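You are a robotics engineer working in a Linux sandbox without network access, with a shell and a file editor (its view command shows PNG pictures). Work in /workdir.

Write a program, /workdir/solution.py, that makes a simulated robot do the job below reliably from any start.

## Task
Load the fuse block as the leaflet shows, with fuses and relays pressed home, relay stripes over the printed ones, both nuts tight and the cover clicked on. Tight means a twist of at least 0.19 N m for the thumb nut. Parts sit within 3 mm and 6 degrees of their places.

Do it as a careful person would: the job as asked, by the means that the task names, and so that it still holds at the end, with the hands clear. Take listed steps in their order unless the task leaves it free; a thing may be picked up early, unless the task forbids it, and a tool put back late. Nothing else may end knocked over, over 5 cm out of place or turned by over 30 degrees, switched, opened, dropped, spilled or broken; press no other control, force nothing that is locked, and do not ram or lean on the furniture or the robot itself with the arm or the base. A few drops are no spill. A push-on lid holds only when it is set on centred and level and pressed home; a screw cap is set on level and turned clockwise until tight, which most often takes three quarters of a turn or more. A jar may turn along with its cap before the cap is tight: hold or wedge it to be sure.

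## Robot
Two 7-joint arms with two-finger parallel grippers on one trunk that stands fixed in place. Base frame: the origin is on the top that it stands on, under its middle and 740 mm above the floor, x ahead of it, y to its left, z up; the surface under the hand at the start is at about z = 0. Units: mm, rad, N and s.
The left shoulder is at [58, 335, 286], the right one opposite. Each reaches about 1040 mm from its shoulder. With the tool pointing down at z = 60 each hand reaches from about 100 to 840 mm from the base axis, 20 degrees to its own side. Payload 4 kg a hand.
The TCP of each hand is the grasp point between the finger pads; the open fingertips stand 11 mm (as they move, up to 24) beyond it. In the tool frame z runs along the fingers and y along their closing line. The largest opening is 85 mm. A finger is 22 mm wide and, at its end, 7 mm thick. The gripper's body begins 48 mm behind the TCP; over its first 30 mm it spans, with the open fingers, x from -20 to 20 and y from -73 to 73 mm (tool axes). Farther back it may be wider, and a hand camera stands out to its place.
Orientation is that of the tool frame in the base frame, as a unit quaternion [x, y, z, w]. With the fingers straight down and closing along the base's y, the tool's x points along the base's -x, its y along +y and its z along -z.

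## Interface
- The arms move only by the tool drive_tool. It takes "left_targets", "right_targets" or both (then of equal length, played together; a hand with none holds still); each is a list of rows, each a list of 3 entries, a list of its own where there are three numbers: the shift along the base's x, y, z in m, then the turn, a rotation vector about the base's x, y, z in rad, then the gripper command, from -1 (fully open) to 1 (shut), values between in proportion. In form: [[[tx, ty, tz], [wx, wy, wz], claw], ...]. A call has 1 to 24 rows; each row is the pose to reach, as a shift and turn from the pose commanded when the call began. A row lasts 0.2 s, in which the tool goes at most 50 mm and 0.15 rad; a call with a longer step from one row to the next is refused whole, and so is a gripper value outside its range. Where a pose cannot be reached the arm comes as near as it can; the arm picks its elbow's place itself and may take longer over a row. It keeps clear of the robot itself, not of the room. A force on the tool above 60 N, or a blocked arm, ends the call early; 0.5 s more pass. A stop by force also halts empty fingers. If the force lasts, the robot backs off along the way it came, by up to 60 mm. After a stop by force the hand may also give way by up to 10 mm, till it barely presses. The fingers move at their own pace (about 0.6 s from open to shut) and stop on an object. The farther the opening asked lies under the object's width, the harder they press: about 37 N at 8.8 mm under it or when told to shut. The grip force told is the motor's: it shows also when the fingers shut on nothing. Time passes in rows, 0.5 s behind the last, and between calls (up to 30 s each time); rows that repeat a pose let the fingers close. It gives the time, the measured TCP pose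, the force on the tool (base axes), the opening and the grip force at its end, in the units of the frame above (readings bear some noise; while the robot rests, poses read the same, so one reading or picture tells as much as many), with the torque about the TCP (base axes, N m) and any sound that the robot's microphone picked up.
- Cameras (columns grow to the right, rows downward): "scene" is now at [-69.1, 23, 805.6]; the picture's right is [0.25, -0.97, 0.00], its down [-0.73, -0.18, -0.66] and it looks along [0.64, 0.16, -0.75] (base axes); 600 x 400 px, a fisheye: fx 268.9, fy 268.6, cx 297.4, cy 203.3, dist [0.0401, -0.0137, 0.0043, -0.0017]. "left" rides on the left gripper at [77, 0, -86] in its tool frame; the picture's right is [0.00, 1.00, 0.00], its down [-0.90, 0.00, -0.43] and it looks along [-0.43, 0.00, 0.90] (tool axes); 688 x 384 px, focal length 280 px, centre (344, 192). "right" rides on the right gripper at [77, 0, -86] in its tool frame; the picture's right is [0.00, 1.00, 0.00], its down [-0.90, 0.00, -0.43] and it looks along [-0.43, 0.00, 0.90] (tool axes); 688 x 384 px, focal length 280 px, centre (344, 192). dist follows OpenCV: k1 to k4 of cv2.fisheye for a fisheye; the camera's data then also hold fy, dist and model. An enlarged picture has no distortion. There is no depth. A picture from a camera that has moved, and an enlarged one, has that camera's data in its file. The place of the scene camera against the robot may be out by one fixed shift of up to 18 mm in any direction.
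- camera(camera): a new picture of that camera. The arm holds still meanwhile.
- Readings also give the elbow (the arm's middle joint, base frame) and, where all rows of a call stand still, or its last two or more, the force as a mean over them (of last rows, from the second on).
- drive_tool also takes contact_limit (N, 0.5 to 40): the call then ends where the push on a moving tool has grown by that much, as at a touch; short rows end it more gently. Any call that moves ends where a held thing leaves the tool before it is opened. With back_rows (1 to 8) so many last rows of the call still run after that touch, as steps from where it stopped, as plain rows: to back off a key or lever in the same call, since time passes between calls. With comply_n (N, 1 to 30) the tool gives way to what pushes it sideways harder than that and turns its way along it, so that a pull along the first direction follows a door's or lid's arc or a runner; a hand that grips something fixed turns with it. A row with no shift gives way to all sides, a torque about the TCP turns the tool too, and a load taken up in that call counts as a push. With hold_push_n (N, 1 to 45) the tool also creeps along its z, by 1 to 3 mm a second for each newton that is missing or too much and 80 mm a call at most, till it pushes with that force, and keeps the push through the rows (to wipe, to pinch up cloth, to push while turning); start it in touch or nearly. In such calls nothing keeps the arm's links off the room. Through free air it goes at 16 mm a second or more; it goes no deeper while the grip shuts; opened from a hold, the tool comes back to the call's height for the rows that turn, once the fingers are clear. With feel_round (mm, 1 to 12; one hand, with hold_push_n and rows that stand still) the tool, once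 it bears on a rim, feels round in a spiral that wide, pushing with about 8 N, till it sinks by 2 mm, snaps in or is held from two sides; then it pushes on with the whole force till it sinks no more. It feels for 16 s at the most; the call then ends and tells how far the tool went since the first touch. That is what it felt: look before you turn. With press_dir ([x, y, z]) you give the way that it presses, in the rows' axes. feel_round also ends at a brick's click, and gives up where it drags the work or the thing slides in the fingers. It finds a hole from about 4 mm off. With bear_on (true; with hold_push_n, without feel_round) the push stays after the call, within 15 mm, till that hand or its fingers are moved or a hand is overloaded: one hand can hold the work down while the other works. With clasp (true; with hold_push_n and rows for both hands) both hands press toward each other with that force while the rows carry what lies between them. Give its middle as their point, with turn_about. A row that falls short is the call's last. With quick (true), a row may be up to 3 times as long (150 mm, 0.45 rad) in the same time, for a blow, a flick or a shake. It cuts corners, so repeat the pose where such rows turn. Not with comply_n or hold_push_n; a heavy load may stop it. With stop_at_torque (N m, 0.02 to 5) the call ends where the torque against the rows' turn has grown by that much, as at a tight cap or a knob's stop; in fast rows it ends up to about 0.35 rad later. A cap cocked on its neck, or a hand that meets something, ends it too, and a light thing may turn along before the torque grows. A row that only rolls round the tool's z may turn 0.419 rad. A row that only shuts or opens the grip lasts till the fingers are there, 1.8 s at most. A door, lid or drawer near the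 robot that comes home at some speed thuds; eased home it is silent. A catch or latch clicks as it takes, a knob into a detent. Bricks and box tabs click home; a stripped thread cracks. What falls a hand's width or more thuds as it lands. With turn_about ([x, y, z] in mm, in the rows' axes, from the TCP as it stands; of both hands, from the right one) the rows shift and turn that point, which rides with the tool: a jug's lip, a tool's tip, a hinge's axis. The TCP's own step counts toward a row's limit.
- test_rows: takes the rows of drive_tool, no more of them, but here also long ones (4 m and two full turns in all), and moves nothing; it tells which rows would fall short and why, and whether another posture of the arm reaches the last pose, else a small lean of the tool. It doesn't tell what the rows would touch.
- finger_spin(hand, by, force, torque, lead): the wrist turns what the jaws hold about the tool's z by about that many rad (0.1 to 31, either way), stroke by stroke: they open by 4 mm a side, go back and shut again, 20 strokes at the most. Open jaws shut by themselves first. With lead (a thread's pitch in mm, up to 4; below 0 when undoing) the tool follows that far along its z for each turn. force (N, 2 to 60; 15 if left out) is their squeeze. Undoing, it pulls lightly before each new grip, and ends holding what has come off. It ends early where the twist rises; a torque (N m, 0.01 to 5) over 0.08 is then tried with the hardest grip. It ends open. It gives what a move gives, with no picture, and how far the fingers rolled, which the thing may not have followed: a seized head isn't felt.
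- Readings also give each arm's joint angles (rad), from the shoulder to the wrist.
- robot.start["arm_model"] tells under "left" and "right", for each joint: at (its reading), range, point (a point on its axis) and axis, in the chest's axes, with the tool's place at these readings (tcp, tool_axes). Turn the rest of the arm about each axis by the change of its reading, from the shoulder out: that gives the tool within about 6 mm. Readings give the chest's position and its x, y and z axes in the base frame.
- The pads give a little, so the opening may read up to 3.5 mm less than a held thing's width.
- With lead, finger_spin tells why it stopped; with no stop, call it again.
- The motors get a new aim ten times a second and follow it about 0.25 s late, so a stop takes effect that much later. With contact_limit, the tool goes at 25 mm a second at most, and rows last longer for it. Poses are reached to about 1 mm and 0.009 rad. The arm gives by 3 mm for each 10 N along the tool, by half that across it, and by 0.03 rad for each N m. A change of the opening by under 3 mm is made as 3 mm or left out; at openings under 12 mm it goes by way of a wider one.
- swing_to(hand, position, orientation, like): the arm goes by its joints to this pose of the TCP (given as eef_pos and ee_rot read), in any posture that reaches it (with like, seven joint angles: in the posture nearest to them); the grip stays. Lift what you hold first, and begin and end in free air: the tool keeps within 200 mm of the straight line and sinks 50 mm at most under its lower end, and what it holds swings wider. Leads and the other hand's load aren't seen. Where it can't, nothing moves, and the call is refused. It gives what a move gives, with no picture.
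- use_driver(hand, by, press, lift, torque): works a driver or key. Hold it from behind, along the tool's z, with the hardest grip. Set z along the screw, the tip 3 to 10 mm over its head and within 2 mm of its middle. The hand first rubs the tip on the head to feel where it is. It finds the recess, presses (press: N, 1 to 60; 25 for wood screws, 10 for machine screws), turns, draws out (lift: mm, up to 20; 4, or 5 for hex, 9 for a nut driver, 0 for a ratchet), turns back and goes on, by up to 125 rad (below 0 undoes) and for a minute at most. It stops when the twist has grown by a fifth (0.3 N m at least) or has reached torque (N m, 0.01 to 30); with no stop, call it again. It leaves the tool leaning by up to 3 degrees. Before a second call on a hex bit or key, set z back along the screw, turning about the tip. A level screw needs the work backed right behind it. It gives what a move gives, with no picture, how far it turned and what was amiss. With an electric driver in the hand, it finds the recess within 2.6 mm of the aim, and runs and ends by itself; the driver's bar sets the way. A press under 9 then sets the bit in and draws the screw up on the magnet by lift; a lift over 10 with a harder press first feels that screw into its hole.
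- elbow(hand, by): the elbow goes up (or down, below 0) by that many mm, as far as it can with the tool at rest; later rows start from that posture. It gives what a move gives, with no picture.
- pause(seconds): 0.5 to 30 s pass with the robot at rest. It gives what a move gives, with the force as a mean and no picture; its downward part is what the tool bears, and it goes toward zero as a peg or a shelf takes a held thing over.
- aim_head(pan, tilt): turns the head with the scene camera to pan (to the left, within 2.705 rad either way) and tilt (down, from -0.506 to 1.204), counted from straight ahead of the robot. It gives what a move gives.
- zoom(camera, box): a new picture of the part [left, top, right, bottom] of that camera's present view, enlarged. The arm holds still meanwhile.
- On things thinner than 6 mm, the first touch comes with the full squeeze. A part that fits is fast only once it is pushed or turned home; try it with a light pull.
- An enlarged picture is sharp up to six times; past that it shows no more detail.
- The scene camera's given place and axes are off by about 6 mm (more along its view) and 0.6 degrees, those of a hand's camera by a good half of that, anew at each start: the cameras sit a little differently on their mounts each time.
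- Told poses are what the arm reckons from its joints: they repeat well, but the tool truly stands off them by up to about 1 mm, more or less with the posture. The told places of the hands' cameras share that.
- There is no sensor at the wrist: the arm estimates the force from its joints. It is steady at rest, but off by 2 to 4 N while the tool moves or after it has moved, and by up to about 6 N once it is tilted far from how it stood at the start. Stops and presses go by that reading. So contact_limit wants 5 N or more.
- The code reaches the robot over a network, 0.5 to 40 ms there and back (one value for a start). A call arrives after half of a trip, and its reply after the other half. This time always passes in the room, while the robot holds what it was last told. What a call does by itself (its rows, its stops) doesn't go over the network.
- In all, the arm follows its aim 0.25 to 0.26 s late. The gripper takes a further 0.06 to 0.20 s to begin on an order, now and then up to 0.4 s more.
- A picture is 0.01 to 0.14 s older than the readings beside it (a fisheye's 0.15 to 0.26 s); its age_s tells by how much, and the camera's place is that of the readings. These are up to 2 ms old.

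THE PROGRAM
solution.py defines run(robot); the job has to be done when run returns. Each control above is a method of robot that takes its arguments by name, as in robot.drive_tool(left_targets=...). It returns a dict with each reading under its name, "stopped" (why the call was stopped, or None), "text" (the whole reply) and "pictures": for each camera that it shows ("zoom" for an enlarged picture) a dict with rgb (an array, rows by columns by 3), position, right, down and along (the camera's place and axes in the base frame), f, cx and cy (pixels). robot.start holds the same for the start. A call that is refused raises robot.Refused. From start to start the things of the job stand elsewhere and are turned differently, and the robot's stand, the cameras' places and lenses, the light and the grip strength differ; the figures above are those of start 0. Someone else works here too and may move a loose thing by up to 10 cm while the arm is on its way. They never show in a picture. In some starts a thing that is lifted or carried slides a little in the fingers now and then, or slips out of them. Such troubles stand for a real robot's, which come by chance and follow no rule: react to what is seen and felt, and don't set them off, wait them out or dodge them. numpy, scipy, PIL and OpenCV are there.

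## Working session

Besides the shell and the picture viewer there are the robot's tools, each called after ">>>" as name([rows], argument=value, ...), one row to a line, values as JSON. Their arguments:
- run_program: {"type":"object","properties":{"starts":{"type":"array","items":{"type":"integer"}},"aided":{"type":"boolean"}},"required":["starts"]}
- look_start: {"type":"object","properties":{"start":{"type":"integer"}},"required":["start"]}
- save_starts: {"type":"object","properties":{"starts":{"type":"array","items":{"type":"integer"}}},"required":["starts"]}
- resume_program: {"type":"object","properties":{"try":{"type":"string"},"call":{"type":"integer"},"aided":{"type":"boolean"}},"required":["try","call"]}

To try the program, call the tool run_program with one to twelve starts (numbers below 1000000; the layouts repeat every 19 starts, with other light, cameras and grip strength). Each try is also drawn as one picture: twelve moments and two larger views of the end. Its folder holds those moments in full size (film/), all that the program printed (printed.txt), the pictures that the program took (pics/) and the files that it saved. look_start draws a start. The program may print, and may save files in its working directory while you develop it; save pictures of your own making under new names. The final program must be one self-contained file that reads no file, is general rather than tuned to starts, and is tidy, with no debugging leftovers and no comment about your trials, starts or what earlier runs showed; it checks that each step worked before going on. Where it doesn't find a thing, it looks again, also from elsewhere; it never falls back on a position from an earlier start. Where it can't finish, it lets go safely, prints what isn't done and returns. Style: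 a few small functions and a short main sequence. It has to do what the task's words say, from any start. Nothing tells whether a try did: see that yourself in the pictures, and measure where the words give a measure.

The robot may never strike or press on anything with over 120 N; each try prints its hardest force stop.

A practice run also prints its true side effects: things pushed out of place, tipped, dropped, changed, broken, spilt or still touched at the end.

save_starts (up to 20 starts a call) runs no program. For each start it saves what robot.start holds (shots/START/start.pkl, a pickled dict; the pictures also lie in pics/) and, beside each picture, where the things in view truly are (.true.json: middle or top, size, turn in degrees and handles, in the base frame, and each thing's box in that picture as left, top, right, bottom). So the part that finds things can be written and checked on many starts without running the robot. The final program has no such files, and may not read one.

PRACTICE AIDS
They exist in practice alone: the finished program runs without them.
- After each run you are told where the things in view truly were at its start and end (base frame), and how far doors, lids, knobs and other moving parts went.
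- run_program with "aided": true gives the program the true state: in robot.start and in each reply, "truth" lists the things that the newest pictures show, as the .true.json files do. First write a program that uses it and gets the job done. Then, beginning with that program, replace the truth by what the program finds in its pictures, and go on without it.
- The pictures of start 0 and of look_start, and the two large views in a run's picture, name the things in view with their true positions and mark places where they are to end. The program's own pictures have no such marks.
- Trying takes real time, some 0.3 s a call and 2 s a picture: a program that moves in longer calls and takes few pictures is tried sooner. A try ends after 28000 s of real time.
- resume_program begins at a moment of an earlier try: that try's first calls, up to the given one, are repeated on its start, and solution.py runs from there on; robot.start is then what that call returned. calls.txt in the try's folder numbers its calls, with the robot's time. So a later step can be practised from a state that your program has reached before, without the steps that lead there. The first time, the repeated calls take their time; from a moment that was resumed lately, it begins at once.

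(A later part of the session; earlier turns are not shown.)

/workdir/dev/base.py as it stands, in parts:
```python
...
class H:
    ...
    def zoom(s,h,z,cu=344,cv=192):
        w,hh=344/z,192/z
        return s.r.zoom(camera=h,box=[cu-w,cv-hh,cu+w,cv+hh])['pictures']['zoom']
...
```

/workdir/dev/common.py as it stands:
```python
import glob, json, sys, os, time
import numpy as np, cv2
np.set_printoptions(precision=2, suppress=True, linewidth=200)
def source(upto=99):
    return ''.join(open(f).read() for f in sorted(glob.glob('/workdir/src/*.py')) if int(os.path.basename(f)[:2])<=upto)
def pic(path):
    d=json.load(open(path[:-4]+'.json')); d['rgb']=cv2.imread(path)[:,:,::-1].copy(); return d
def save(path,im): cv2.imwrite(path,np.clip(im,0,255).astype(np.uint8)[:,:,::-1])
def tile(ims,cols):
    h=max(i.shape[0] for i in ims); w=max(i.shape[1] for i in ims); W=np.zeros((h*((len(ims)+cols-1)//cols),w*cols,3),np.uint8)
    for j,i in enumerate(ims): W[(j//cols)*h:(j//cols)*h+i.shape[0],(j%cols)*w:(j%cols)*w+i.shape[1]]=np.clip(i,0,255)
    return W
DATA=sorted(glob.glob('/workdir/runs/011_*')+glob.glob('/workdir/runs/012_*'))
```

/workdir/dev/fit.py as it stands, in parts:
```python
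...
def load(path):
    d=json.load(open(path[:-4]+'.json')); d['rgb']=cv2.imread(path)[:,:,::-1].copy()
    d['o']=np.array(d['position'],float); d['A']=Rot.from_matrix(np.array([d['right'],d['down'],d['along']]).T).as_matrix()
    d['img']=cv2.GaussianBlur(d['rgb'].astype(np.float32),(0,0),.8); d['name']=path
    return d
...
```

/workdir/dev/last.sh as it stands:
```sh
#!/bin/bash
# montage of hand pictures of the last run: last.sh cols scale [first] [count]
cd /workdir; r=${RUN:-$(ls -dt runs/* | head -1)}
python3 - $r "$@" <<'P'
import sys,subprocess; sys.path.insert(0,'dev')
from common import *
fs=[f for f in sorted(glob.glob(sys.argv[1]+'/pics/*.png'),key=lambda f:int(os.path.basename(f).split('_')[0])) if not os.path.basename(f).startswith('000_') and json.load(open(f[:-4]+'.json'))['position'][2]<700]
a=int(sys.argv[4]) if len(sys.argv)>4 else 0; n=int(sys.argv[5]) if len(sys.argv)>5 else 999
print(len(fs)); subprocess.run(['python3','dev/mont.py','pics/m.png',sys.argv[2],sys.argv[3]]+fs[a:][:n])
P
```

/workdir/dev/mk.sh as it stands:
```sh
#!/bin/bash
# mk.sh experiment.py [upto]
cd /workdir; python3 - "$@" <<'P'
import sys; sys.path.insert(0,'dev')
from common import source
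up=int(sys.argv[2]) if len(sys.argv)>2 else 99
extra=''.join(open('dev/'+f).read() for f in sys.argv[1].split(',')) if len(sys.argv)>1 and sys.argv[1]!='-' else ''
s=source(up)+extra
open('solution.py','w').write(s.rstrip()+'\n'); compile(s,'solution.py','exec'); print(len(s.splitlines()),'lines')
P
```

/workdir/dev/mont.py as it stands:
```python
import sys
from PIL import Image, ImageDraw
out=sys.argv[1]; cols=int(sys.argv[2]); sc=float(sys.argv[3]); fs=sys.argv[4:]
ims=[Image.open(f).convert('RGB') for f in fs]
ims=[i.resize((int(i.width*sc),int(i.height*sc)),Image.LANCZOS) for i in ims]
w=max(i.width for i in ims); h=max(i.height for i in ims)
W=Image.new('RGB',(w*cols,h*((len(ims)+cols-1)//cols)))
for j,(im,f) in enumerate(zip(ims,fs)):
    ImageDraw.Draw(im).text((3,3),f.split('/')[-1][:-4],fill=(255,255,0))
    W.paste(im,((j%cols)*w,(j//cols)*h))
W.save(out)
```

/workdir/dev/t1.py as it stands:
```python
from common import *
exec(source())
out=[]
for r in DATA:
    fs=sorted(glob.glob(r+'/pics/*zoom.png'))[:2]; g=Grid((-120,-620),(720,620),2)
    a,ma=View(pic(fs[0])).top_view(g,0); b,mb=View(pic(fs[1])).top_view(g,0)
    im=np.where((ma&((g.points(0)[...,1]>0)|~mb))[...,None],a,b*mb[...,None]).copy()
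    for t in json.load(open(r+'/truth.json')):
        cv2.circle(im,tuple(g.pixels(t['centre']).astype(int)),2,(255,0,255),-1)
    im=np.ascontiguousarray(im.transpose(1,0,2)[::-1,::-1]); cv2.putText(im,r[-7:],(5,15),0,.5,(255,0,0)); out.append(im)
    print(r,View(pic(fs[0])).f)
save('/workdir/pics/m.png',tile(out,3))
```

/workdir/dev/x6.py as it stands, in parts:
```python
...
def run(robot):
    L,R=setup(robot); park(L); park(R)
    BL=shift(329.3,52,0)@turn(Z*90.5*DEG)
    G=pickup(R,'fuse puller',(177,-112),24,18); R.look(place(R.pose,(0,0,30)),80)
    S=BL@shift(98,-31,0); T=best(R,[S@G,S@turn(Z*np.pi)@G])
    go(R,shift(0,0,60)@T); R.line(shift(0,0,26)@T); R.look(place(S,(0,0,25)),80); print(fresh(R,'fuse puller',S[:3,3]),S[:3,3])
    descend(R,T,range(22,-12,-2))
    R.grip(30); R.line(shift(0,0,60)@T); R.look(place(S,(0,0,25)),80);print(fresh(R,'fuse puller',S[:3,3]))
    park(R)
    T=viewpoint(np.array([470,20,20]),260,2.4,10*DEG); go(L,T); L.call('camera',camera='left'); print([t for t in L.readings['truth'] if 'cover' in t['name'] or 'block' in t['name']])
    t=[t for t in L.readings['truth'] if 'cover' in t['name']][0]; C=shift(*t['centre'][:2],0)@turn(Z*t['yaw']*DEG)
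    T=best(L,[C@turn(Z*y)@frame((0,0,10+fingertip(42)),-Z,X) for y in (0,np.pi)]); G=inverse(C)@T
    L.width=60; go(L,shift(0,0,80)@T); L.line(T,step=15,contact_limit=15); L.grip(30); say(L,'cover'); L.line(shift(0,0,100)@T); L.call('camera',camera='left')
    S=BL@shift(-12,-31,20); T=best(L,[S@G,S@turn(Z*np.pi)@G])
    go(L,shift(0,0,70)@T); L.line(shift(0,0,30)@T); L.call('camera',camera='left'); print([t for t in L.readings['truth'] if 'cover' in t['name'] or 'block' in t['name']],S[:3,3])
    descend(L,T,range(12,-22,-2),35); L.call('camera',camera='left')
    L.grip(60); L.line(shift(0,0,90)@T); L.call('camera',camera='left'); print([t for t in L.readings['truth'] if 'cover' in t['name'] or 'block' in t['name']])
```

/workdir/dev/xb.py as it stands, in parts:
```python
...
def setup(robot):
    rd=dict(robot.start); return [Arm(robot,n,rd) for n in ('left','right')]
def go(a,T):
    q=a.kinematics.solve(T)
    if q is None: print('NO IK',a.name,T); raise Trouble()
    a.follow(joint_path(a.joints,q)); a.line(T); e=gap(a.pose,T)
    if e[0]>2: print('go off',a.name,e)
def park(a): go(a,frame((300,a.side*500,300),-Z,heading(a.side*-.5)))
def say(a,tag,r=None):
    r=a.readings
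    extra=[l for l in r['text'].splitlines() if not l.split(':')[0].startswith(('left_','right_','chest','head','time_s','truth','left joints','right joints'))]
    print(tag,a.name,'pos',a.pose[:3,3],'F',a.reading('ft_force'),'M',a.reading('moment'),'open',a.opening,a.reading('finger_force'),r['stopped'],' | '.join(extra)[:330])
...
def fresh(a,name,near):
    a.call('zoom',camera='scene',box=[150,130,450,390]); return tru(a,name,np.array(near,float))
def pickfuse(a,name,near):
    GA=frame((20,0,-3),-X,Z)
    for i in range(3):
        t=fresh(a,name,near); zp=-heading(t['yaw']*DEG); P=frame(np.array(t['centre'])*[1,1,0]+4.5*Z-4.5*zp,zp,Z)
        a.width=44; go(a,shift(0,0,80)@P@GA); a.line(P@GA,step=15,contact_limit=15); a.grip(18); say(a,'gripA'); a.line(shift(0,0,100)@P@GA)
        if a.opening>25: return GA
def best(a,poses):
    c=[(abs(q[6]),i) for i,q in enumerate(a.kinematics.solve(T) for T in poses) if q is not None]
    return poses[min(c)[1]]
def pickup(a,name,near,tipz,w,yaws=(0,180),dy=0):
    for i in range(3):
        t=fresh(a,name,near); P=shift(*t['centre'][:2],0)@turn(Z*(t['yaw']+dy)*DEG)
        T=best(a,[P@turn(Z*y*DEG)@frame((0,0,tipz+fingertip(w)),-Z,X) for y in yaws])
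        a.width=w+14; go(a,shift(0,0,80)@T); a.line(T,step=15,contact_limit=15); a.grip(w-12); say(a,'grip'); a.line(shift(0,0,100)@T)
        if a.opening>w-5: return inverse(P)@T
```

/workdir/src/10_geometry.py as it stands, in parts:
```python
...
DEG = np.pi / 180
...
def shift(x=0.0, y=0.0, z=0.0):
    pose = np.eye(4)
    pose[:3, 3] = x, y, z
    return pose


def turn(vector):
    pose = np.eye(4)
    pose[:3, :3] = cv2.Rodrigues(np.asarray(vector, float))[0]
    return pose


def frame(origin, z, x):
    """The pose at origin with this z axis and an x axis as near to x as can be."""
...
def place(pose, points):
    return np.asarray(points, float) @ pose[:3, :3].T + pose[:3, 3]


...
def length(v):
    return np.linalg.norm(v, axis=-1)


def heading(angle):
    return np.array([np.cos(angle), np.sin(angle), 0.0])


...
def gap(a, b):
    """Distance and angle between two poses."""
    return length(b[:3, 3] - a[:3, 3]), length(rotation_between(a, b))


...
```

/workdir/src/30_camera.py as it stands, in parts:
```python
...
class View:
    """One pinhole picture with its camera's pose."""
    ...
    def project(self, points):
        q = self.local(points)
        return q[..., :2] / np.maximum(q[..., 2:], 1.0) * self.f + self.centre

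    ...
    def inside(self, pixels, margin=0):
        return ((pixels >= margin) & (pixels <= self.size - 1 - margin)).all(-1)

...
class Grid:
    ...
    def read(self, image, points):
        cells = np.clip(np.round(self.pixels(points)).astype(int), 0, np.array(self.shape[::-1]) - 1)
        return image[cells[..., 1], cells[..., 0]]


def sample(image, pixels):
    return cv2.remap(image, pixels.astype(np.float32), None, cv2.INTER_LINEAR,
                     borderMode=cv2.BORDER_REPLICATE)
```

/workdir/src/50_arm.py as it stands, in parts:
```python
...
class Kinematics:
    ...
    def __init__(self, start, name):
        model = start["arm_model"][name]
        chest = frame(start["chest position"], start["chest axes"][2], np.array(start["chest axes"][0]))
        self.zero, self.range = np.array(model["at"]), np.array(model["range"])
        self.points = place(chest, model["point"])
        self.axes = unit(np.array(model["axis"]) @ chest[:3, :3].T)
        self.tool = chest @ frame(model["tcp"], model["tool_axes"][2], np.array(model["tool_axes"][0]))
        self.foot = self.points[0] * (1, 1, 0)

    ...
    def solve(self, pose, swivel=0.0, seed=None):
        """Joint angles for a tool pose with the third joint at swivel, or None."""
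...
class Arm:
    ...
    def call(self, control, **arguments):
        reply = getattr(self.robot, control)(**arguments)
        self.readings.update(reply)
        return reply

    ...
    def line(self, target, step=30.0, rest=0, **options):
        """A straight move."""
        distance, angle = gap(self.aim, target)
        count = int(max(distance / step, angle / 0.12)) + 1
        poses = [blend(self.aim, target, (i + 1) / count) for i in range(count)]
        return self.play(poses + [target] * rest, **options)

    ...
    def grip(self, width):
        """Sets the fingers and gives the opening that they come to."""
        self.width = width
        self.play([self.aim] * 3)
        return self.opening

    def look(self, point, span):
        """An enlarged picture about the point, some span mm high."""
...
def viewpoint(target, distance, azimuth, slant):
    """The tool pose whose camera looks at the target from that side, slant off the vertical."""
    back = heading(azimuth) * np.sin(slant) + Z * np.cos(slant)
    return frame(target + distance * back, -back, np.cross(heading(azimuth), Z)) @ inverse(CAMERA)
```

>>> run_program(starts=[0], aided=true)

```text
start 0: the program crashed; ended at 56 s after 41 calls; force stops 0; side effects: none; picture: runs/019_start0/film.png
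truly, at the start (base frame, mm): fuse block middle [329.0, 52.0, 23.0], turned 91.0 degrees; main fuse link middle [446.0, -267.0, 8.0], turned 30.0 degrees; fuse puller middle [177.0, -112.0, 19.0], turned 72.0 degrees; yellow fuse middle [222.0, -29.0, 5.0], turned 156.0 degrees; red fuse middle [65.0, 109.0, 5.0], turned 162.0 degrees; green fuse middle [186.0, 418.0, 5.0], turned -39.0 degrees; blue fuse middle [389.0, 447.0, 5.0], turned 63.0 degrees; yellow fuse middle [463.0, 266.0, 5.0], turned -34.0 degrees; orange fuse middle [407.0, 65.0, 5.0], turned 13.0 degrees; green fuse middle [438.0, 171.0, 5.0], turned -6.0 degrees; red fuse middle [163.0, 125.0, 5.0], turned -83.0 degrees; blue fuse middle [126.0, 280.0, 5.0], turned 42.0 degrees; relay middle [289.0, -298.0, 14.0], turned -2.0 degrees; relay middle [480.0, -164.0, 14.0], turned -128.0 degrees; relay middle [199.0, 91.0, 14.0], turned -101.0 degrees; thumb nut middle [149.0, -5.0, 7.0], turned 159.0 degrees
truly, at the end (base frame, mm): fuse block middle [329.0, 53.0, 23.0], turned 91.0 degrees; main fuse link middle [446.0, -267.0, 8.0], turned 30.0 degrees; fuse puller middle [360.0, 151.0, 25.0], turned 91.0 degrees; yellow fuse middle [222.0, -29.0, 5.0], turned 156.0 degrees; red fuse middle [65.0, 109.0, 5.0], turned 162.0 degrees; green fuse middle [186.0, 418.0, 5.0], turned -39.0 degrees; blue fuse middle [389.0, 447.0, 5.0], turned 63.0 degrees; yellow fuse middle [463.0, 266.0, 5.0], turned -34.0 degrees; orange fuse middle [407.0, 65.0, 5.0], turned 13.0 degrees; green fuse middle [438.0, 171.0, 5.0], turned -6.0 degrees; red fuse middle [163.0, 125.0, 5.0], turned -83.0 degrees; blue fuse middle [126.0, 280.0, 5.0], turned 42.0 degrees; relay middle [289.0, -298.0, 14.0], turned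 -2.0 degrees; relay middle [480.0, -164.0, 14.0], turned -128.0 degrees; relay middle [199.0, 91.0, 14.0], turned -101.0 degrees; thumb nut middle [149.0, -5.0, 7.0], turned 159.0 degrees
grip right pos [ 176.6 -112.3   47.7] F [ 1.4 -0.7 -0.5] M [0.03 0.07 0.05] open 17.9 36.7 None 
{'name': 'fuse puller', 'centre': [360.0, 151.0, 44.0], 'size': [12.0, 18.0, 38.0], 'yaw': 90.0, 'tilt': 0, 'foot_top_z': [26.0, 63.0]} [359.44 150.27   0.  ]
22:21.6/-0 20:20.0/-0 18:18.8/2 16:15.2/-0 14:13.8/0 12:12.0/0 10:10.1/0 8:7.8/1 6:7.2/2 4:7.2/6 2:7.2/10 0:7.2/13 -2:7.2/16 -4:7.2/20 -6:7.2/23 -8:2.5/40 xy [0.56 2.13] [ -6.7 -12.3  39.8] None
{'name': 'fuse puller', 'centre': [360.0, 151.0, 25.0], 'size': [12.0, 18.0, 38.0], 'yaw': 91.0, 'tilt': 0, 'foot_top_z': [7.0, 44.0]}
NO IK left [[ -0.71   0.68  -0.2  474.52]
 [  0.65   0.74   0.18  15.86]
 [  0.27   0.    -0.96 172.63]
 [  0.     0.     0.     1.  ]]
Traceback (most recent call last):
  File "solution.py", line 378, in run
    T=viewpoint(np.array([470,20,20]),260,2.4,10*DEG); go(L,T); L.call('camera',camera='left'); print([t for t in L.readings['truth'] if 'cover' in t['name'] or 'block' in t['name']])
                                                       ~~^^^^^
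  File "solution.py", line 334, in go
    if q is None: print('NO IK',a.name,T); raise Trouble()
                                           ^^^^^^^^^^^^^^^
<run_path>.Trouble
```

```bash
cd /workdir; r=$(ls -dt runs/* | head -1); cut -c1-450 $r/printed.txt | head -5; dev/last.sh 3 .8
```

```text
grip right pos [ 176.6 -112.3   47.7] F [ 1.4 -0.7 -0.5] M [0.03 0.07 0.05] open 17.9 36.7 None 
{'name': 'fuse puller', 'centre': [360.0, 151.0, 44.0], 'size': [12.0, 18.0, 38.0], 'yaw': 90.0, 'tilt': 0, 'foot_top_z': [26.0, 63.0]} [359.44 150.27   0.  ]
22:21.6/-0 20:20.0/-0 18:18.8/2 16:15.2/-0 14:13.8/0 12:12.0/0 10:10.1/0 8:7.8/1 6:7.2/2 4:7.2/6 2:7.2/10 0:7.2/13 -2:7.2/16 -4:7.2/20 -6:7.2/23 -8:2.5/40 xy [0.56 2.13] [ -6.7 -12.3  39.8] None
{'name': 'fuse puller', 'centre': [360.0, 151.0, 25.0], 'size': [12.0, 18.0, 38.0], 'yaw': 91.0, 'tilt': 0, 'foot_top_z': [7.0, 44.0]}
NO IK left [[ -0.71   0.68  -0.2  474.52]
3
```

View /workdir/pics/m.png

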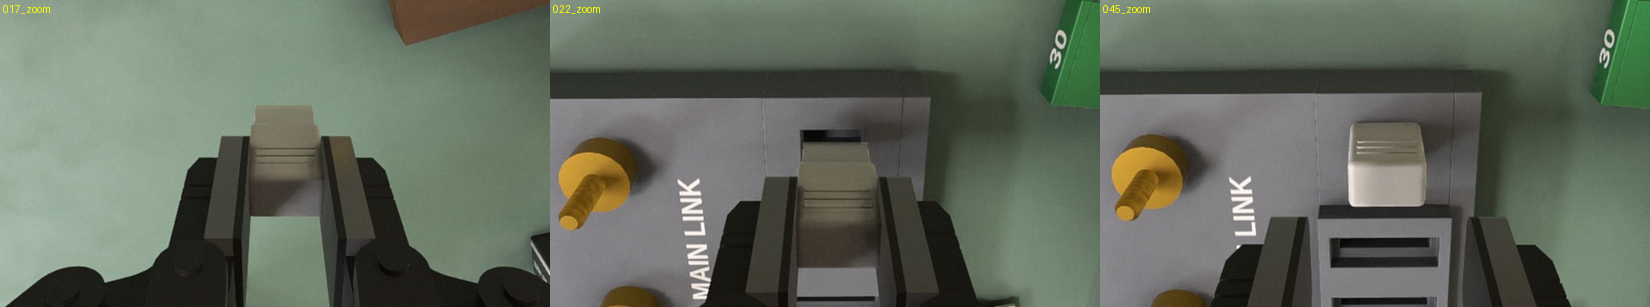

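```bash
cd /workdir; python3 - <<'E'
s=open('dev/x6.py').read()
a=s.index("    G=pickup(R,'fuse puller'"); b=s.index("    T=viewpoint(")
open('dev/xb.py','a').write(s[:s.index('def run')])
s=s[s.index('def run'):a]+s[b:].replace("T=viewpoint(np.array([470,20,20]),260,2.4,10*DEG)","T=best(L,[viewpoint(np.array([470,20,20]),260,a,15*DEG) for a in (2,2.5,3,3.5,4)])")
s+='''
    park(L)
    for i in range(3):
        t=fresh(R,'relay',(289,-298)); print(t); zp=-heading(t['yaw']*DEG); P=frame(np.array(t['centre'])*[1,1,0]+14*Z-7*zp,zp,Z)
        GA=frame((16,0,0),-X,Z)
        R.width=42; go(R,shift(0,0,80)@P@GA); R.look(P[:3,3],90); R.line(P@GA,step=15,contact_limit=15); R.grip(16); say(R,'gripA'); R.line(shift(0,0,100)@P@GA)
        if R.opening>20: break
    R.look(place(R.pose,(0,0,20)),80)
    H=frame((380,0,130),(0,1,1),(0,-1,1)); go(R,H@GA)
    GB=frame((0,0,14+23.8),-Z,-X)
    L.width=44; go(L,H@shift(0,0,50)@GB); L.look(place(H,(0,0,11)),80)
'''
open('dev/x7.py','w').write(s)
E
dev/mk.sh xb.py,x7.py
```

```text
390 lines
```

>>> run_program(starts=[0], aided=true)

```text
start 0: the program crashed; ended at 21 s after 9 calls; force stops 0; side effects: none; picture: runs/020_start0/film.png
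truly, at the start (base frame, mm): fuse block middle [329.0, 52.0, 23.0], turned 91.0 degrees; main fuse link middle [446.0, -267.0, 8.0], turned 30.0 degrees; fuse puller middle [177.0, -112.0, 19.0], turned 72.0 degrees; yellow fuse middle [222.0, -29.0, 5.0], turned 156.0 degrees; red fuse middle [65.0, 109.0, 5.0], turned 162.0 degrees; green fuse middle [186.0, 418.0, 5.0], turned -39.0 degrees; blue fuse middle [389.0, 447.0, 5.0], turned 63.0 degrees; yellow fuse middle [463.0, 266.0, 5.0], turned -34.0 degrees; orange fuse middle [407.0, 65.0, 5.0], turned 13.0 degrees; green fuse middle [438.0, 171.0, 5.0], turned -6.0 degrees; red fuse middle [163.0, 125.0, 5.0], turned -83.0 degrees; blue fuse middle [126.0, 280.0, 5.0], turned 42.0 degrees; relay middle [289.0, -298.0, 14.0], turned -2.0 degrees; relay middle [480.0, -164.0, 14.0], turned -128.0 degrees; relay middle [199.0, 91.0, 14.0], turned -101.0 degrees; thumb nut middle [149.0, -5.0, 7.0], turned 159.0 degrees
truly, at the end (base frame, mm): fuse block middle [329.0, 52.0, 23.0], turned 91.0 degrees; main fuse link middle [446.0, -267.0, 8.0], turned 30.0 degrees; fuse puller middle [177.0, -112.0, 19.0], turned 72.0 degrees; yellow fuse middle [222.0, -29.0, 5.0], turned 156.0 degrees; red fuse middle [65.0, 109.0, 5.0], turned 162.0 degrees; green fuse middle [186.0, 418.0, 5.0], turned -39.0 degrees; blue fuse middle [389.0, 447.0, 5.0], turned 63.0 degrees; yellow fuse middle [463.0, 266.0, 5.0], turned -34.0 degrees; orange fuse middle [407.0, 65.0, 5.0], turned 13.0 degrees; green fuse middle [438.0, 171.0, 5.0], turned -6.0 degrees; red fuse middle [163.0, 125.0, 5.0], turned -83.0 degrees; blue fuse middle [126.0, 280.0, 5.0], turned 42.0 degrees; relay middle [289.0, -298.0, 14.0], turned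 -2.0 degrees; relay middle [480.0, -164.0, 14.0], turned -128.0 degrees; relay middle [199.0, 91.0, 14.0], turned -101.0 degrees; thumb nut middle [149.0, -5.0, 7.0], turned 159.0 degrees
[{'name': 'fuse block', 'centre': [329.0, 52.0, 23.0], 'size': [224.0, 112.0, 45.0], 'yaw': 91.0, 'tilt': 0, 'foot_top_z': [0.0, 45.0]}]
Traceback (most recent call last):
  File "solution.py", line 373, in run
    t=[t for t in L.readings['truth'] if 'cover' in t['name']][0]; C=shift(*t['centre'][:2],0)@turn(Z*t['yaw']*DEG)
      ~~~~~~~~~~~~~~~~~~~~~~~~~~~~~~~~~~~~~~~~~~~~~~~~~~~~~~~~^^^
IndexError: list index out of range
```

```bash
cd /workdir; r=$(ls -dt runs/* | head -1); cut -c1-450 $r/printed.txt | head -2; dev/last.sh 3 .8
```

```text
[{'name': 'fuse block', 'centre': [329.0, 52.0, 23.0], 'size': [224.0, 112.0, 45.0], 'yaw': 91.0, 'tilt': 0, 'foot_top_z': [0.0, 45.0]}]
Traceback (most recent call last):
1
```

View /workdir/pics/m.png

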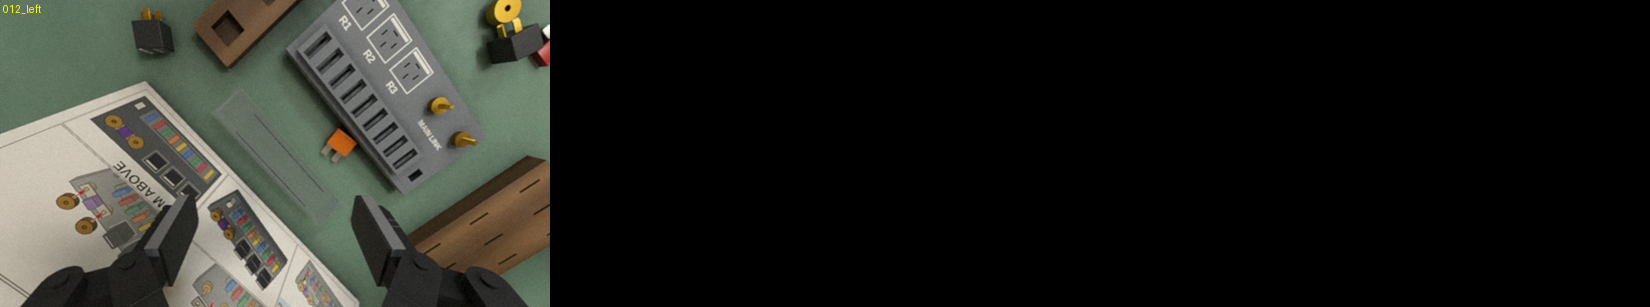

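```bash
cd /workdir; python3 - <<'E'
import sys,pickle; sys.path.insert(0,'dev')
from common import *
s=pickle.load(open('shots/0/start.pkl','rb')); print(np.array(s['arm_model']['left']['range']).T)
allp=[]
for k in range(19):
    ts={}
    for f in glob.glob(f'shots/{k}/pics/*.true.json'):
        d=json.load(open(f)); d=d if isinstance(d,list) else d.get('things',d)
        for t in d: ts[(t['name'],tuple(np.round(np.array(t['centre'][:2])/6)))]=t
    ts=list(ts.values()); out=[]
    for t in ts:
        c=np.array(t['centre']); allp.append(c)
        d=min(np.hypot(c[0]-60,c[1]-330),np.hypot(c[0]-60,c[1]+330)); m=np.hypot(c[0]+45,c[1])
        if t['name']=='fuse block': out.insert(0,'B(%d,%d,%d)'%(c[0],c[1],t['yaw']))
        elif d<240 or m<170 or (t['tilt']>3 and abs(t['tilt']-90)>3): out.append('%s(%d,%d d%d%s)'%(t['name'].replace(' fuse','').replace('fuse ','').replace('thumb ',''),c[0],c[1],d,' tilt%d'%t['tilt'] if t['tilt']>3 and abs(t['tilt']-90)>3 else ''))
    print(k,len(ts),' '.join(out))
allp=np.array(allp); print(allp.min(0),allp.max(0)); print(set(t['name'] for t in ts))
E
```

```text
[[-3.05 -2.2  -3.05  0.03 -3.05 -2.04 -3.05]
 [ 3.05  2.2   3.05  2.53  3.05  2.04  3.05]]
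0 16 B(329,52,91) red(65,109 d221) green(186,418 d153) red(163,125 d229) blue(126,280 d82) relay(289,-298 d231)
1 16 B(323,-55,-88) yellow(254,303 d195) red(122,162 d179) red(106,29 d304) relay(265,-280 d211) relay(171,-345 d112)
2 16 B(330,20,-90) main link(237,-264 d188) blue(167,296 d112) green(94,65 d267) blue(126,229 d120) relay(193,-200 d185) relay(123,-258 d95 tilt106) nut(126,-230 d119)
3 16 B(250,-9,88) main link(270,-248 d225) puller(193,-250 d155) yellow(207,237 d173) red(147,115 d231) relay(268,-344 d208) nut(140,-224 d132)
4 16 B(306,-58,-88) main link(292,-354 d233) yellow(136,271 d96) red(235,237 d198) green(139,108 d235) blue(58,118 d212) red(110,-50 d284) relay(209,-360 d151) nut(139,-185 d165)
5 16 B(337,-53,90) puller(228,-353 d169) yellow(246,308 d187) relay(173,-230 d150) nut(293,-345 d233)
6 16 B(339,10,-94) blue(251,318 d191) orange(123,134 d205) relay(226,-247 d185) relay(160,-216 d151) relay(265,-313 d205)
7 16 B(333,-46,-91) yellow(119,218 d126) blue(188,290 d134) relay(244,-361 d186) relay(293,-333 d233) nut(171,-125 d233)
8 16 B(277,38,-94) main link(68,-171 d159) red(109,198 d140) green(157,308 d99) yellow(224,352 d165) orange(36,242 d91) green(284,377 d228) red(136,130 d213)
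9 16 B(378,-208,89) main link(175,-374 d123) puller(147,-262 d110) green(83,98 d233) relay(244,-411 d201) nut(253,-472 d239)
10 16 B(330,120,-90) main link(185,-166 d206) yellow(202,240 d168) relay(166,130 d226)
11 16 B(346,-49,-90) yellow(250,332 d190) green(123,169 d172) red(185,132 d234) nut(114,-168 d170)
12 16 B(320,46,-86) red(79,133 d197) green(343,302 d284 tilt6) yellow(172,205 d167) relay(169,-127 d230) relay(227,-230 d194) nut(126,-206 d140)
13 16 B(291,-4,-88) main link(169,-335 d109) red(217,390 d168) blue(271,319 d211) orange(152,342 d92) green(50,118 d212) red(178,184 d187) relay(160,-166 d192) relay(200,-173 d210) nut(268,-257 d220)
14 16 B(338,3,-91) red(73,178 d152) relay(172,-158 d205) relay(379,-227 d335 tilt96) nut(244,-235 d207)
15 16 B(198,11,-90) yellow(127,195 d150) red(167,273 d121) blue(81,81 d249) relay(219,-210 d199)
16 16 B(345,6,-92) puller(148,-186 d168) red(136,175 d172) yellow(197,149 d227) orange(254,328 d194) green(155,323 d95)
17 16 B(323,141,-91) blue(243,453 d220) yellow(191,341 d131) red(140,247 d115) relay(214,194 d205) nut(100,144 d190)
18 16 B(295,-49,-92) main link(146,-378 d98) yellow(290,310 d230) red(94,105 d227) blue(17,201 d135) orange(154,175 d181) relay(136,-211 d141) relay(192,-277 d142) nut(117,-108 d229) nut(260,-368 d203)
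[  17. -472.    5.] [579. 453.  26.]
{'main fuse link', 'blue fuse', 'thumb nut', 'relay', 'green fuse', 'red fuse', 'yellow fuse', 'fuse block', 'orange fuse'}
```

```bash
cd /workdir/dev; python3 t1.py >/dev/null
```

```text
(no output)
```

View /workdir/pics/m.png

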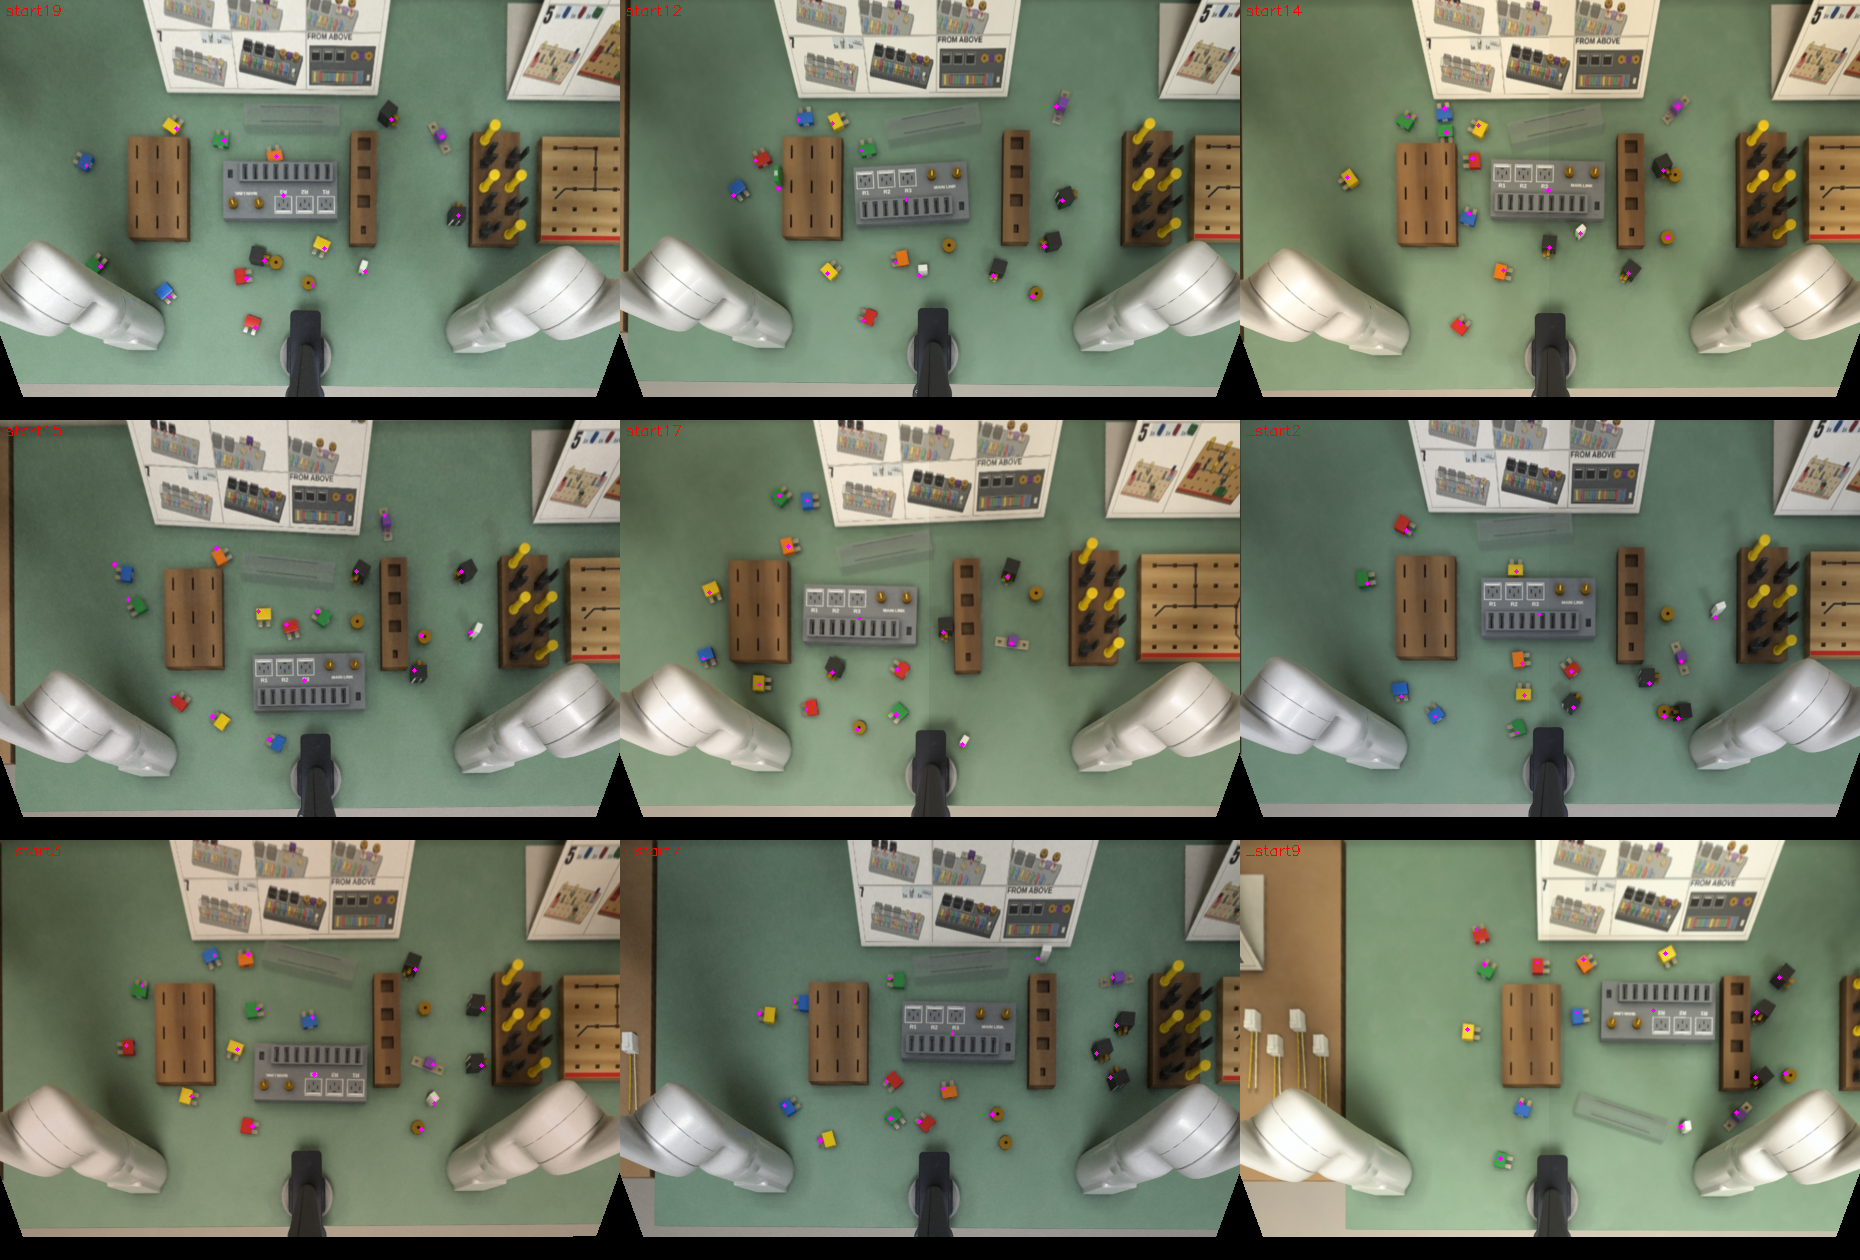

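```bash
cd /workdir; cat > dev/t2.py <<'E'
from common import *
exec(source())
import collections
def chroma(rgb): l=np.log(rgb+8.); return np.stack([l[...,0]-l[...,1],l[...,2]-l[...,1]],-1)
def tablecol(rgb):
    c=chroma(rgb).reshape(-1,2); p=rgb.reshape(-1,3); m=(c[:,0]<-.12)&(c[:,1]<-.04)&(c[:,0]>-.6)&(c[:,1]>-.5)&(p[:,1]>50)
    return np.median(c[m],0),np.median(p[m,1]),m.mean()
for r in DATA:
    log=json.load(open(r+'/log.json')); fs=sorted(glob.glob(r+'/pics/*zoom.png'))
    print(r[-8:])
    for cam in ('scene','left','right'):
        ims=[r+f'/pics/000_{cam}.png']+([fs[0],fs[1]] if cam=='scene' else [f for f,e in zip(fs[2:],log) if e[0]==cam][:9:2])
        print('  ',cam,' | '.join('%.2f %.2f %3d'%(*t[0],t[1]) for t in [tablecol(View(pic(f)).rgb) for f in ims]))
E
cd dev; python3 t2.py
```

```text
_start19
   scene -0.20 -0.16 126 | -0.19 -0.16 141 | -0.20 -0.15 137
   left -0.20 -0.16 143 | -0.20 -0.14 140 | -0.17 -0.11 149 | -0.17 -0.12 177 | -0.19 -0.16 112 | -0.19 -0.14 139
   right -0.19 -0.17 124 | -0.16 -0.14 139 | -0.19 -0.16 138 | -0.18 -0.17 150 | -0.18 -0.15 153 | -0.18 -0.17 138
_start12
   scene -0.19 -0.18 121 | -0.19 -0.19 128 | -0.19 -0.18 130
   left -0.16 -0.06 140 | -0.16 -0.05 116 | -0.16 -0.05 115 | -0.16 -0.05  97 | -0.15 -0.06  87 | -0.15 -0.05 102
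   right -0.21 -0.18 116 | -0.20 -0.15 142 | -0.21 -0.16 124 | -0.22 -0.17 121 | -0.21 -0.16 123
_start14
   scene -0.13 -0.26 127 | -0.13 -0.27 128 | -0.13 -0.26 137
   left -0.13 -0.25 127 | -0.13 -0.22 133 | -0.13 -0.24 117 | -0.13 -0.23 121 | -0.13 -0.22 113 | -0.13 -0.24 124
   right -0.15 -0.25 136 | -0.14 -0.25 140 | -0.14 -0.24 134 | -0.14 -0.25 150 | -0.14 -0.24 167 | -0.14 -0.25 149
_start15
   scene -0.18 -0.16 111 | -0.18 -0.17 120 | -0.18 -0.16 120
   left -0.18 -0.17 114 | -0.19 -0.16 127 | -0.16 -0.14 127 | -0.17 -0.16 129 | -0.17 -0.18 113 | -0.17 -0.16 122
   right -0.22 -0.15 126 | -0.20 -0.13 137 | -0.23 -0.14 117 | -0.22 -0.14 113 | -0.22 -0.14 130 | -0.22 -0.14 119
_start17
   scene -0.15 -0.21 122 | -0.14 -0.21 136 | -0.14 -0.21 130
   left -0.13 -0.24 131 | -0.13 -0.23 127 | -0.13 -0.23 120 | -0.12 -0.24 127 | -0.12 -0.24  98 | -0.12 -0.24 104
   right -0.14 -0.23 101 | -0.14 -0.22 138 | -0.14 -0.21 128 | -0.14 -0.22 133 | -0.14 -0.20 133
2_start2
   scene -0.20 -0.13 113 | -0.20 -0.13 116 | -0.20 -0.13 117
   left -0.20 -0.13 104 | -0.20 -0.12  96 | -0.18 -0.10 106 | -0.19 -0.11 113 | -0.19 -0.14  86 | -0.18 -0.11  95
   right -0.21 -0.14 107 | -0.20 -0.12 117 | -0.21 -0.13 106 | -0.21 -0.13 120 | -0.21 -0.13 131
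2_start3
   scene -0.13 -0.25 106 | -0.12 -0.27 105 | -0.13 -0.25 110
   left -0.18 -0.19 153 | -0.18 -0.18 150 | -0.17 -0.16 146 | -0.16 -0.15 188 | -0.16 -0.17 149 | -0.17 -0.18 139
   right -0.20 -0.18 134 | -0.18 -0.15 159 | -0.20 -0.17 146 | -0.19 -0.16 149 | -0.19 -0.16 148 | -0.19 -0.17 128
2_start7
   scene -0.20 -0.14 104 | -0.20 -0.14 112 | -0.20 -0.14 116
   left -0.21 -0.11  86 | -0.21 -0.09  95 | -0.20 -0.08 106 | -0.20 -0.09 112 | -0.20 -0.11  92 | -0.19 -0.09  98
   right -0.22 -0.10 102 | -0.20 -0.08 133 | -0.22 -0.10 112 | -0.22 -0.10 126 | -0.22 -0.09 124 | -0.22 -0.09 122
2_start9
   scene -0.17 -0.22 140 | -0.16 -0.22 156 | -0.16 -0.21 155
   left -0.12 -0.28 122 | -0.12 -0.27 139 | -0.12 -0.28 144 | -0.12 -0.30  90 | -0.20 -0.35 127 | -0.19 -0.38 132
   right -0.18 -0.22 103 | -0.16 -0.19 153 | -0.16 -0.21 132 | -0.16 -0.21 128 | -0.16 -0.19 130 | -0.16 -0.21 114
```

```bash
cd /workdir; cat > dev/t3.py <<'E'
from common import *
exec(source())
import collections
def chroma(rgb): l=np.log(rgb+8.); return np.stack([l[...,0]-l[...,1],l[...,2]-l[...,1]],-1)
def mode(rgb):
    c=chroma(rgb).reshape(-1,2); m=np.array([-.17,-.18])
    for rad in (.15,.1,.06,.06): m=np.median(c[length(c-m)<rad],0)
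    return m
S=collections.defaultdict(list)
for r in DATA:
    log=json.load(open(r+'/log.json')); fs=sorted(glob.glob(r+'/pics/*zoom.png'))[2:]; truth=json.load(open(r+'/truth.json'))
    wb={c:mode(View(pic(r+f'/pics/000_{c}.png')).rgb) for c in ('left','right')}
    B=shift(*truth[0]['centre'][:2],0)@turn(Z*truth[0]['yaw']*DEG)
    for f,e in zip(fs,log):
        v=View(pic(f)); c=chroma(v.rgb)-wb[e[0]]; g=np.dstack([c,v.rgb.max(2)])
        rng=np.random.default_rng(0)
        def add(name,p,rad=3):
            px=v.project(p+np.c_[rng.uniform(-rad,rad,(6,2)),np.zeros(6)])
            if v.inside(px,20).all() and (px[:,1]<270).all(): S[name]+=list(sample(g,px[None])[0])
        for t in truth[1:]:
            p=np.array(t['centre'],float); p[2]=t['foot_top_z'][1]
            if t['tilt']>80:
                if t['name']!='relay': add('blade',p+heading(t['yaw']*DEG)*12+heading(t['yaw']*DEG+np.pi/2)*8-4*Z,1)
                p-=heading(t['yaw']*DEG)*6
            if 'nut' in t['name']: p+=(8,0,0)
            add(t['name'],p,1.5 if 'nut' in t['name'] or 'puller' in t['name'] else 3)
        for x in (-90,-40,10,95): add('block',place(B,(x,-7,20)))
        m=(length(c)<.12); idx=rng.integers(0,m.sum(),10); S['table']+=list(g[m][idx])
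W=np.full((900,1100,3),255,np.uint8); cols=dict(zip(['yellow fuse','red fuse','green fuse','blue fuse','orange fuse','relay','thumb nut','main fuse link','fuse puller','block','table','blade'],[(220,220,0),(255,0,0),(0,170,0),(0,0,255),(255,140,0),(0,0,0),(140,100,0),(160,0,200),(255,150,200),(130,130,150),(120,200,180),(0,220,255)]))
def P(u,v): return int(420+u*280),int(370-v*250)
for u in np.arange(-1.5,2.5,.5): cv2.line(W,P(u,-3),P(u,3),(220,220,220)); cv2.putText(W,'%.1f'%u,P(u,-2.05),0,.4,(0,0,0))
for u in np.arange(-2,2,.5): cv2.line(W,P(-3,u),P(3,u),(220,220,220)); cv2.putText(W,'%.1f'%u,P(-1.48,u),0,.4,(0,0,0))
for k,a in S.items():
    a=np.array(a); print(k,len(a),np.percentile(a,[10,50,90],axis=0).T.ravel())
    for u,v,_ in a: cv2.circle(W,P(u,v),2,cols[k],-1)
save('/workdir/pics/m.png',W)
E
cd dev; python3 t3.py
```

```text
block 1410 [  0.15   0.16   0.17   0.16   0.17   0.19  86.02 117.67 148.57]
table 1720 [ -0.01   0.01   0.05  -0.01   0.02   0.06  81.06 127.9  162.41]
blade 918 [  0.15   0.23   0.26  -0.07   0.     0.16 100.46 151.05 252.71]
yellow fuse 156 [  0.29   0.35   0.36  -1.62  -1.33  -0.78 165.77 213.82 253.75]
orange fuse 168 [  0.67   0.8    0.83  -1.19  -0.94  -0.25 171.43 210.27 244.19]
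green fuse 150 [ -0.74  -0.66  -0.31  -0.49  -0.47  -0.25  87.11 136.17 160.03]
relay 180 [  0.18   0.19   0.2    0.13   0.16   0.17  49.04  61.11 124.21]
red fuse 186 [  0.58   1.37   1.49  -0.01   0.04   0.15 139.18 187.26 239.67]
blue fuse 138 [ -0.56  -0.42   0.04   0.44   0.71   0.75 150.3  173.2  210.94]
main fuse link 48 [  0.58   0.59   0.6    0.8    0.84   0.86 108.   158.89 175.66]
fuse puller 60 [  0.14   0.19   0.2    0.11   0.13   0.17 181.23 238.28 254.71]
thumb nut 48 [  0.28   0.45   0.46  -0.95  -0.89  -0.54 122.5  147.22 228.3 ]
```

View /workdir/pics/m.png

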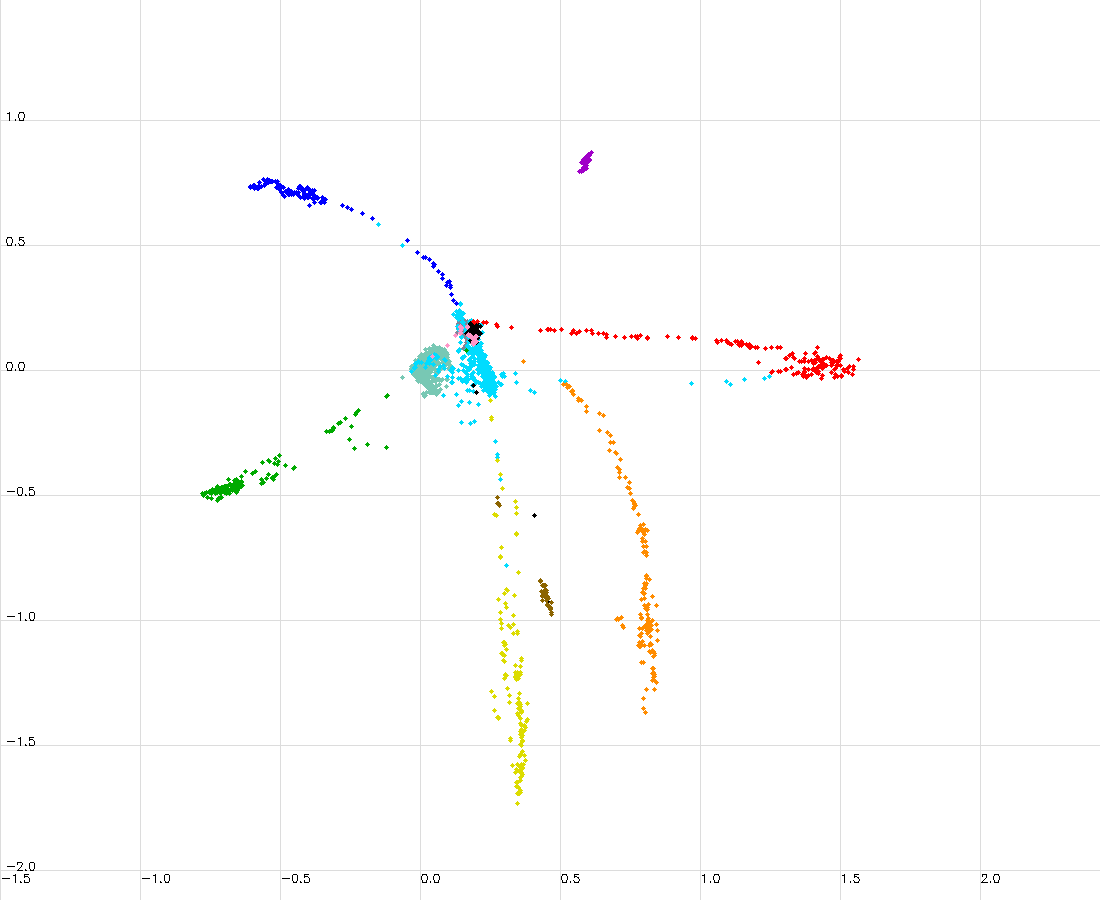

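```bash
cd /workdir; cat > dev/x7.py <<'E'
def run(robot):
    L,R=setup(robot); park(L); park(R)
    for a,d,s in ((2,200,15),(3.1,220,40),(2,200,45),(1.2,220,5)):
        T=viewpoint(np.array([474,25,15]),d,a,s*DEG)
        if L.kinematics.solve(T) is not None: go(L,T); L.look(np.array([474,25,15]),190)
    T=viewpoint(np.array([0,0,200]),400,.3,70*DEG)
    if L.kinematics.solve(T) is not None: go(L,T); L.call('camera',camera='left')
    park(L)
    for i in range(3):
        t=fresh(R,'relay',(289,-298)); print(t); zp=-heading(t['yaw']*DEG); P=frame(np.array(t['centre'])*[1,1,0]+14*Z-7*zp,zp,Z)
        GA=frame((16,0,0),-X,Z)
        R.width=40; go(R,shift(0,0,80)@P@GA); R.line(P@GA,step=15,contact_limit=15); R.grip(16); say(R,'gripA'); R.line(shift(0,0,100)@P@GA)
        if R.opening>20: break
    R.look(place(R.pose,(0,0,20)),80)
    H=frame((380,0,130),(0,1,1),(0,-1,1)); go(R,H@GA)
    L.width=42
    for x in (-X,Y,X,-Y):
        GB=frame((0,0,14+23.8),-Z,x); print(x,L.kinematics.solve(H@shift(0,0,40)@GB),L.kinematics.solve(H@GB))
        try: go(L,H@shift(0,0,40)@GB)
        except Trouble: continue
        L.look(place(H,(0,0,11)),70); L.line(H@GB,step=10); say(L,'B at',); print(gap(L.pose,H@GB)); L.look(place(H,(0,0,11)),70); L.line(H@shift(0,0,40)@GB)
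E
dev/mk.sh xb.py,x7.py
```

```text
389 lines
```

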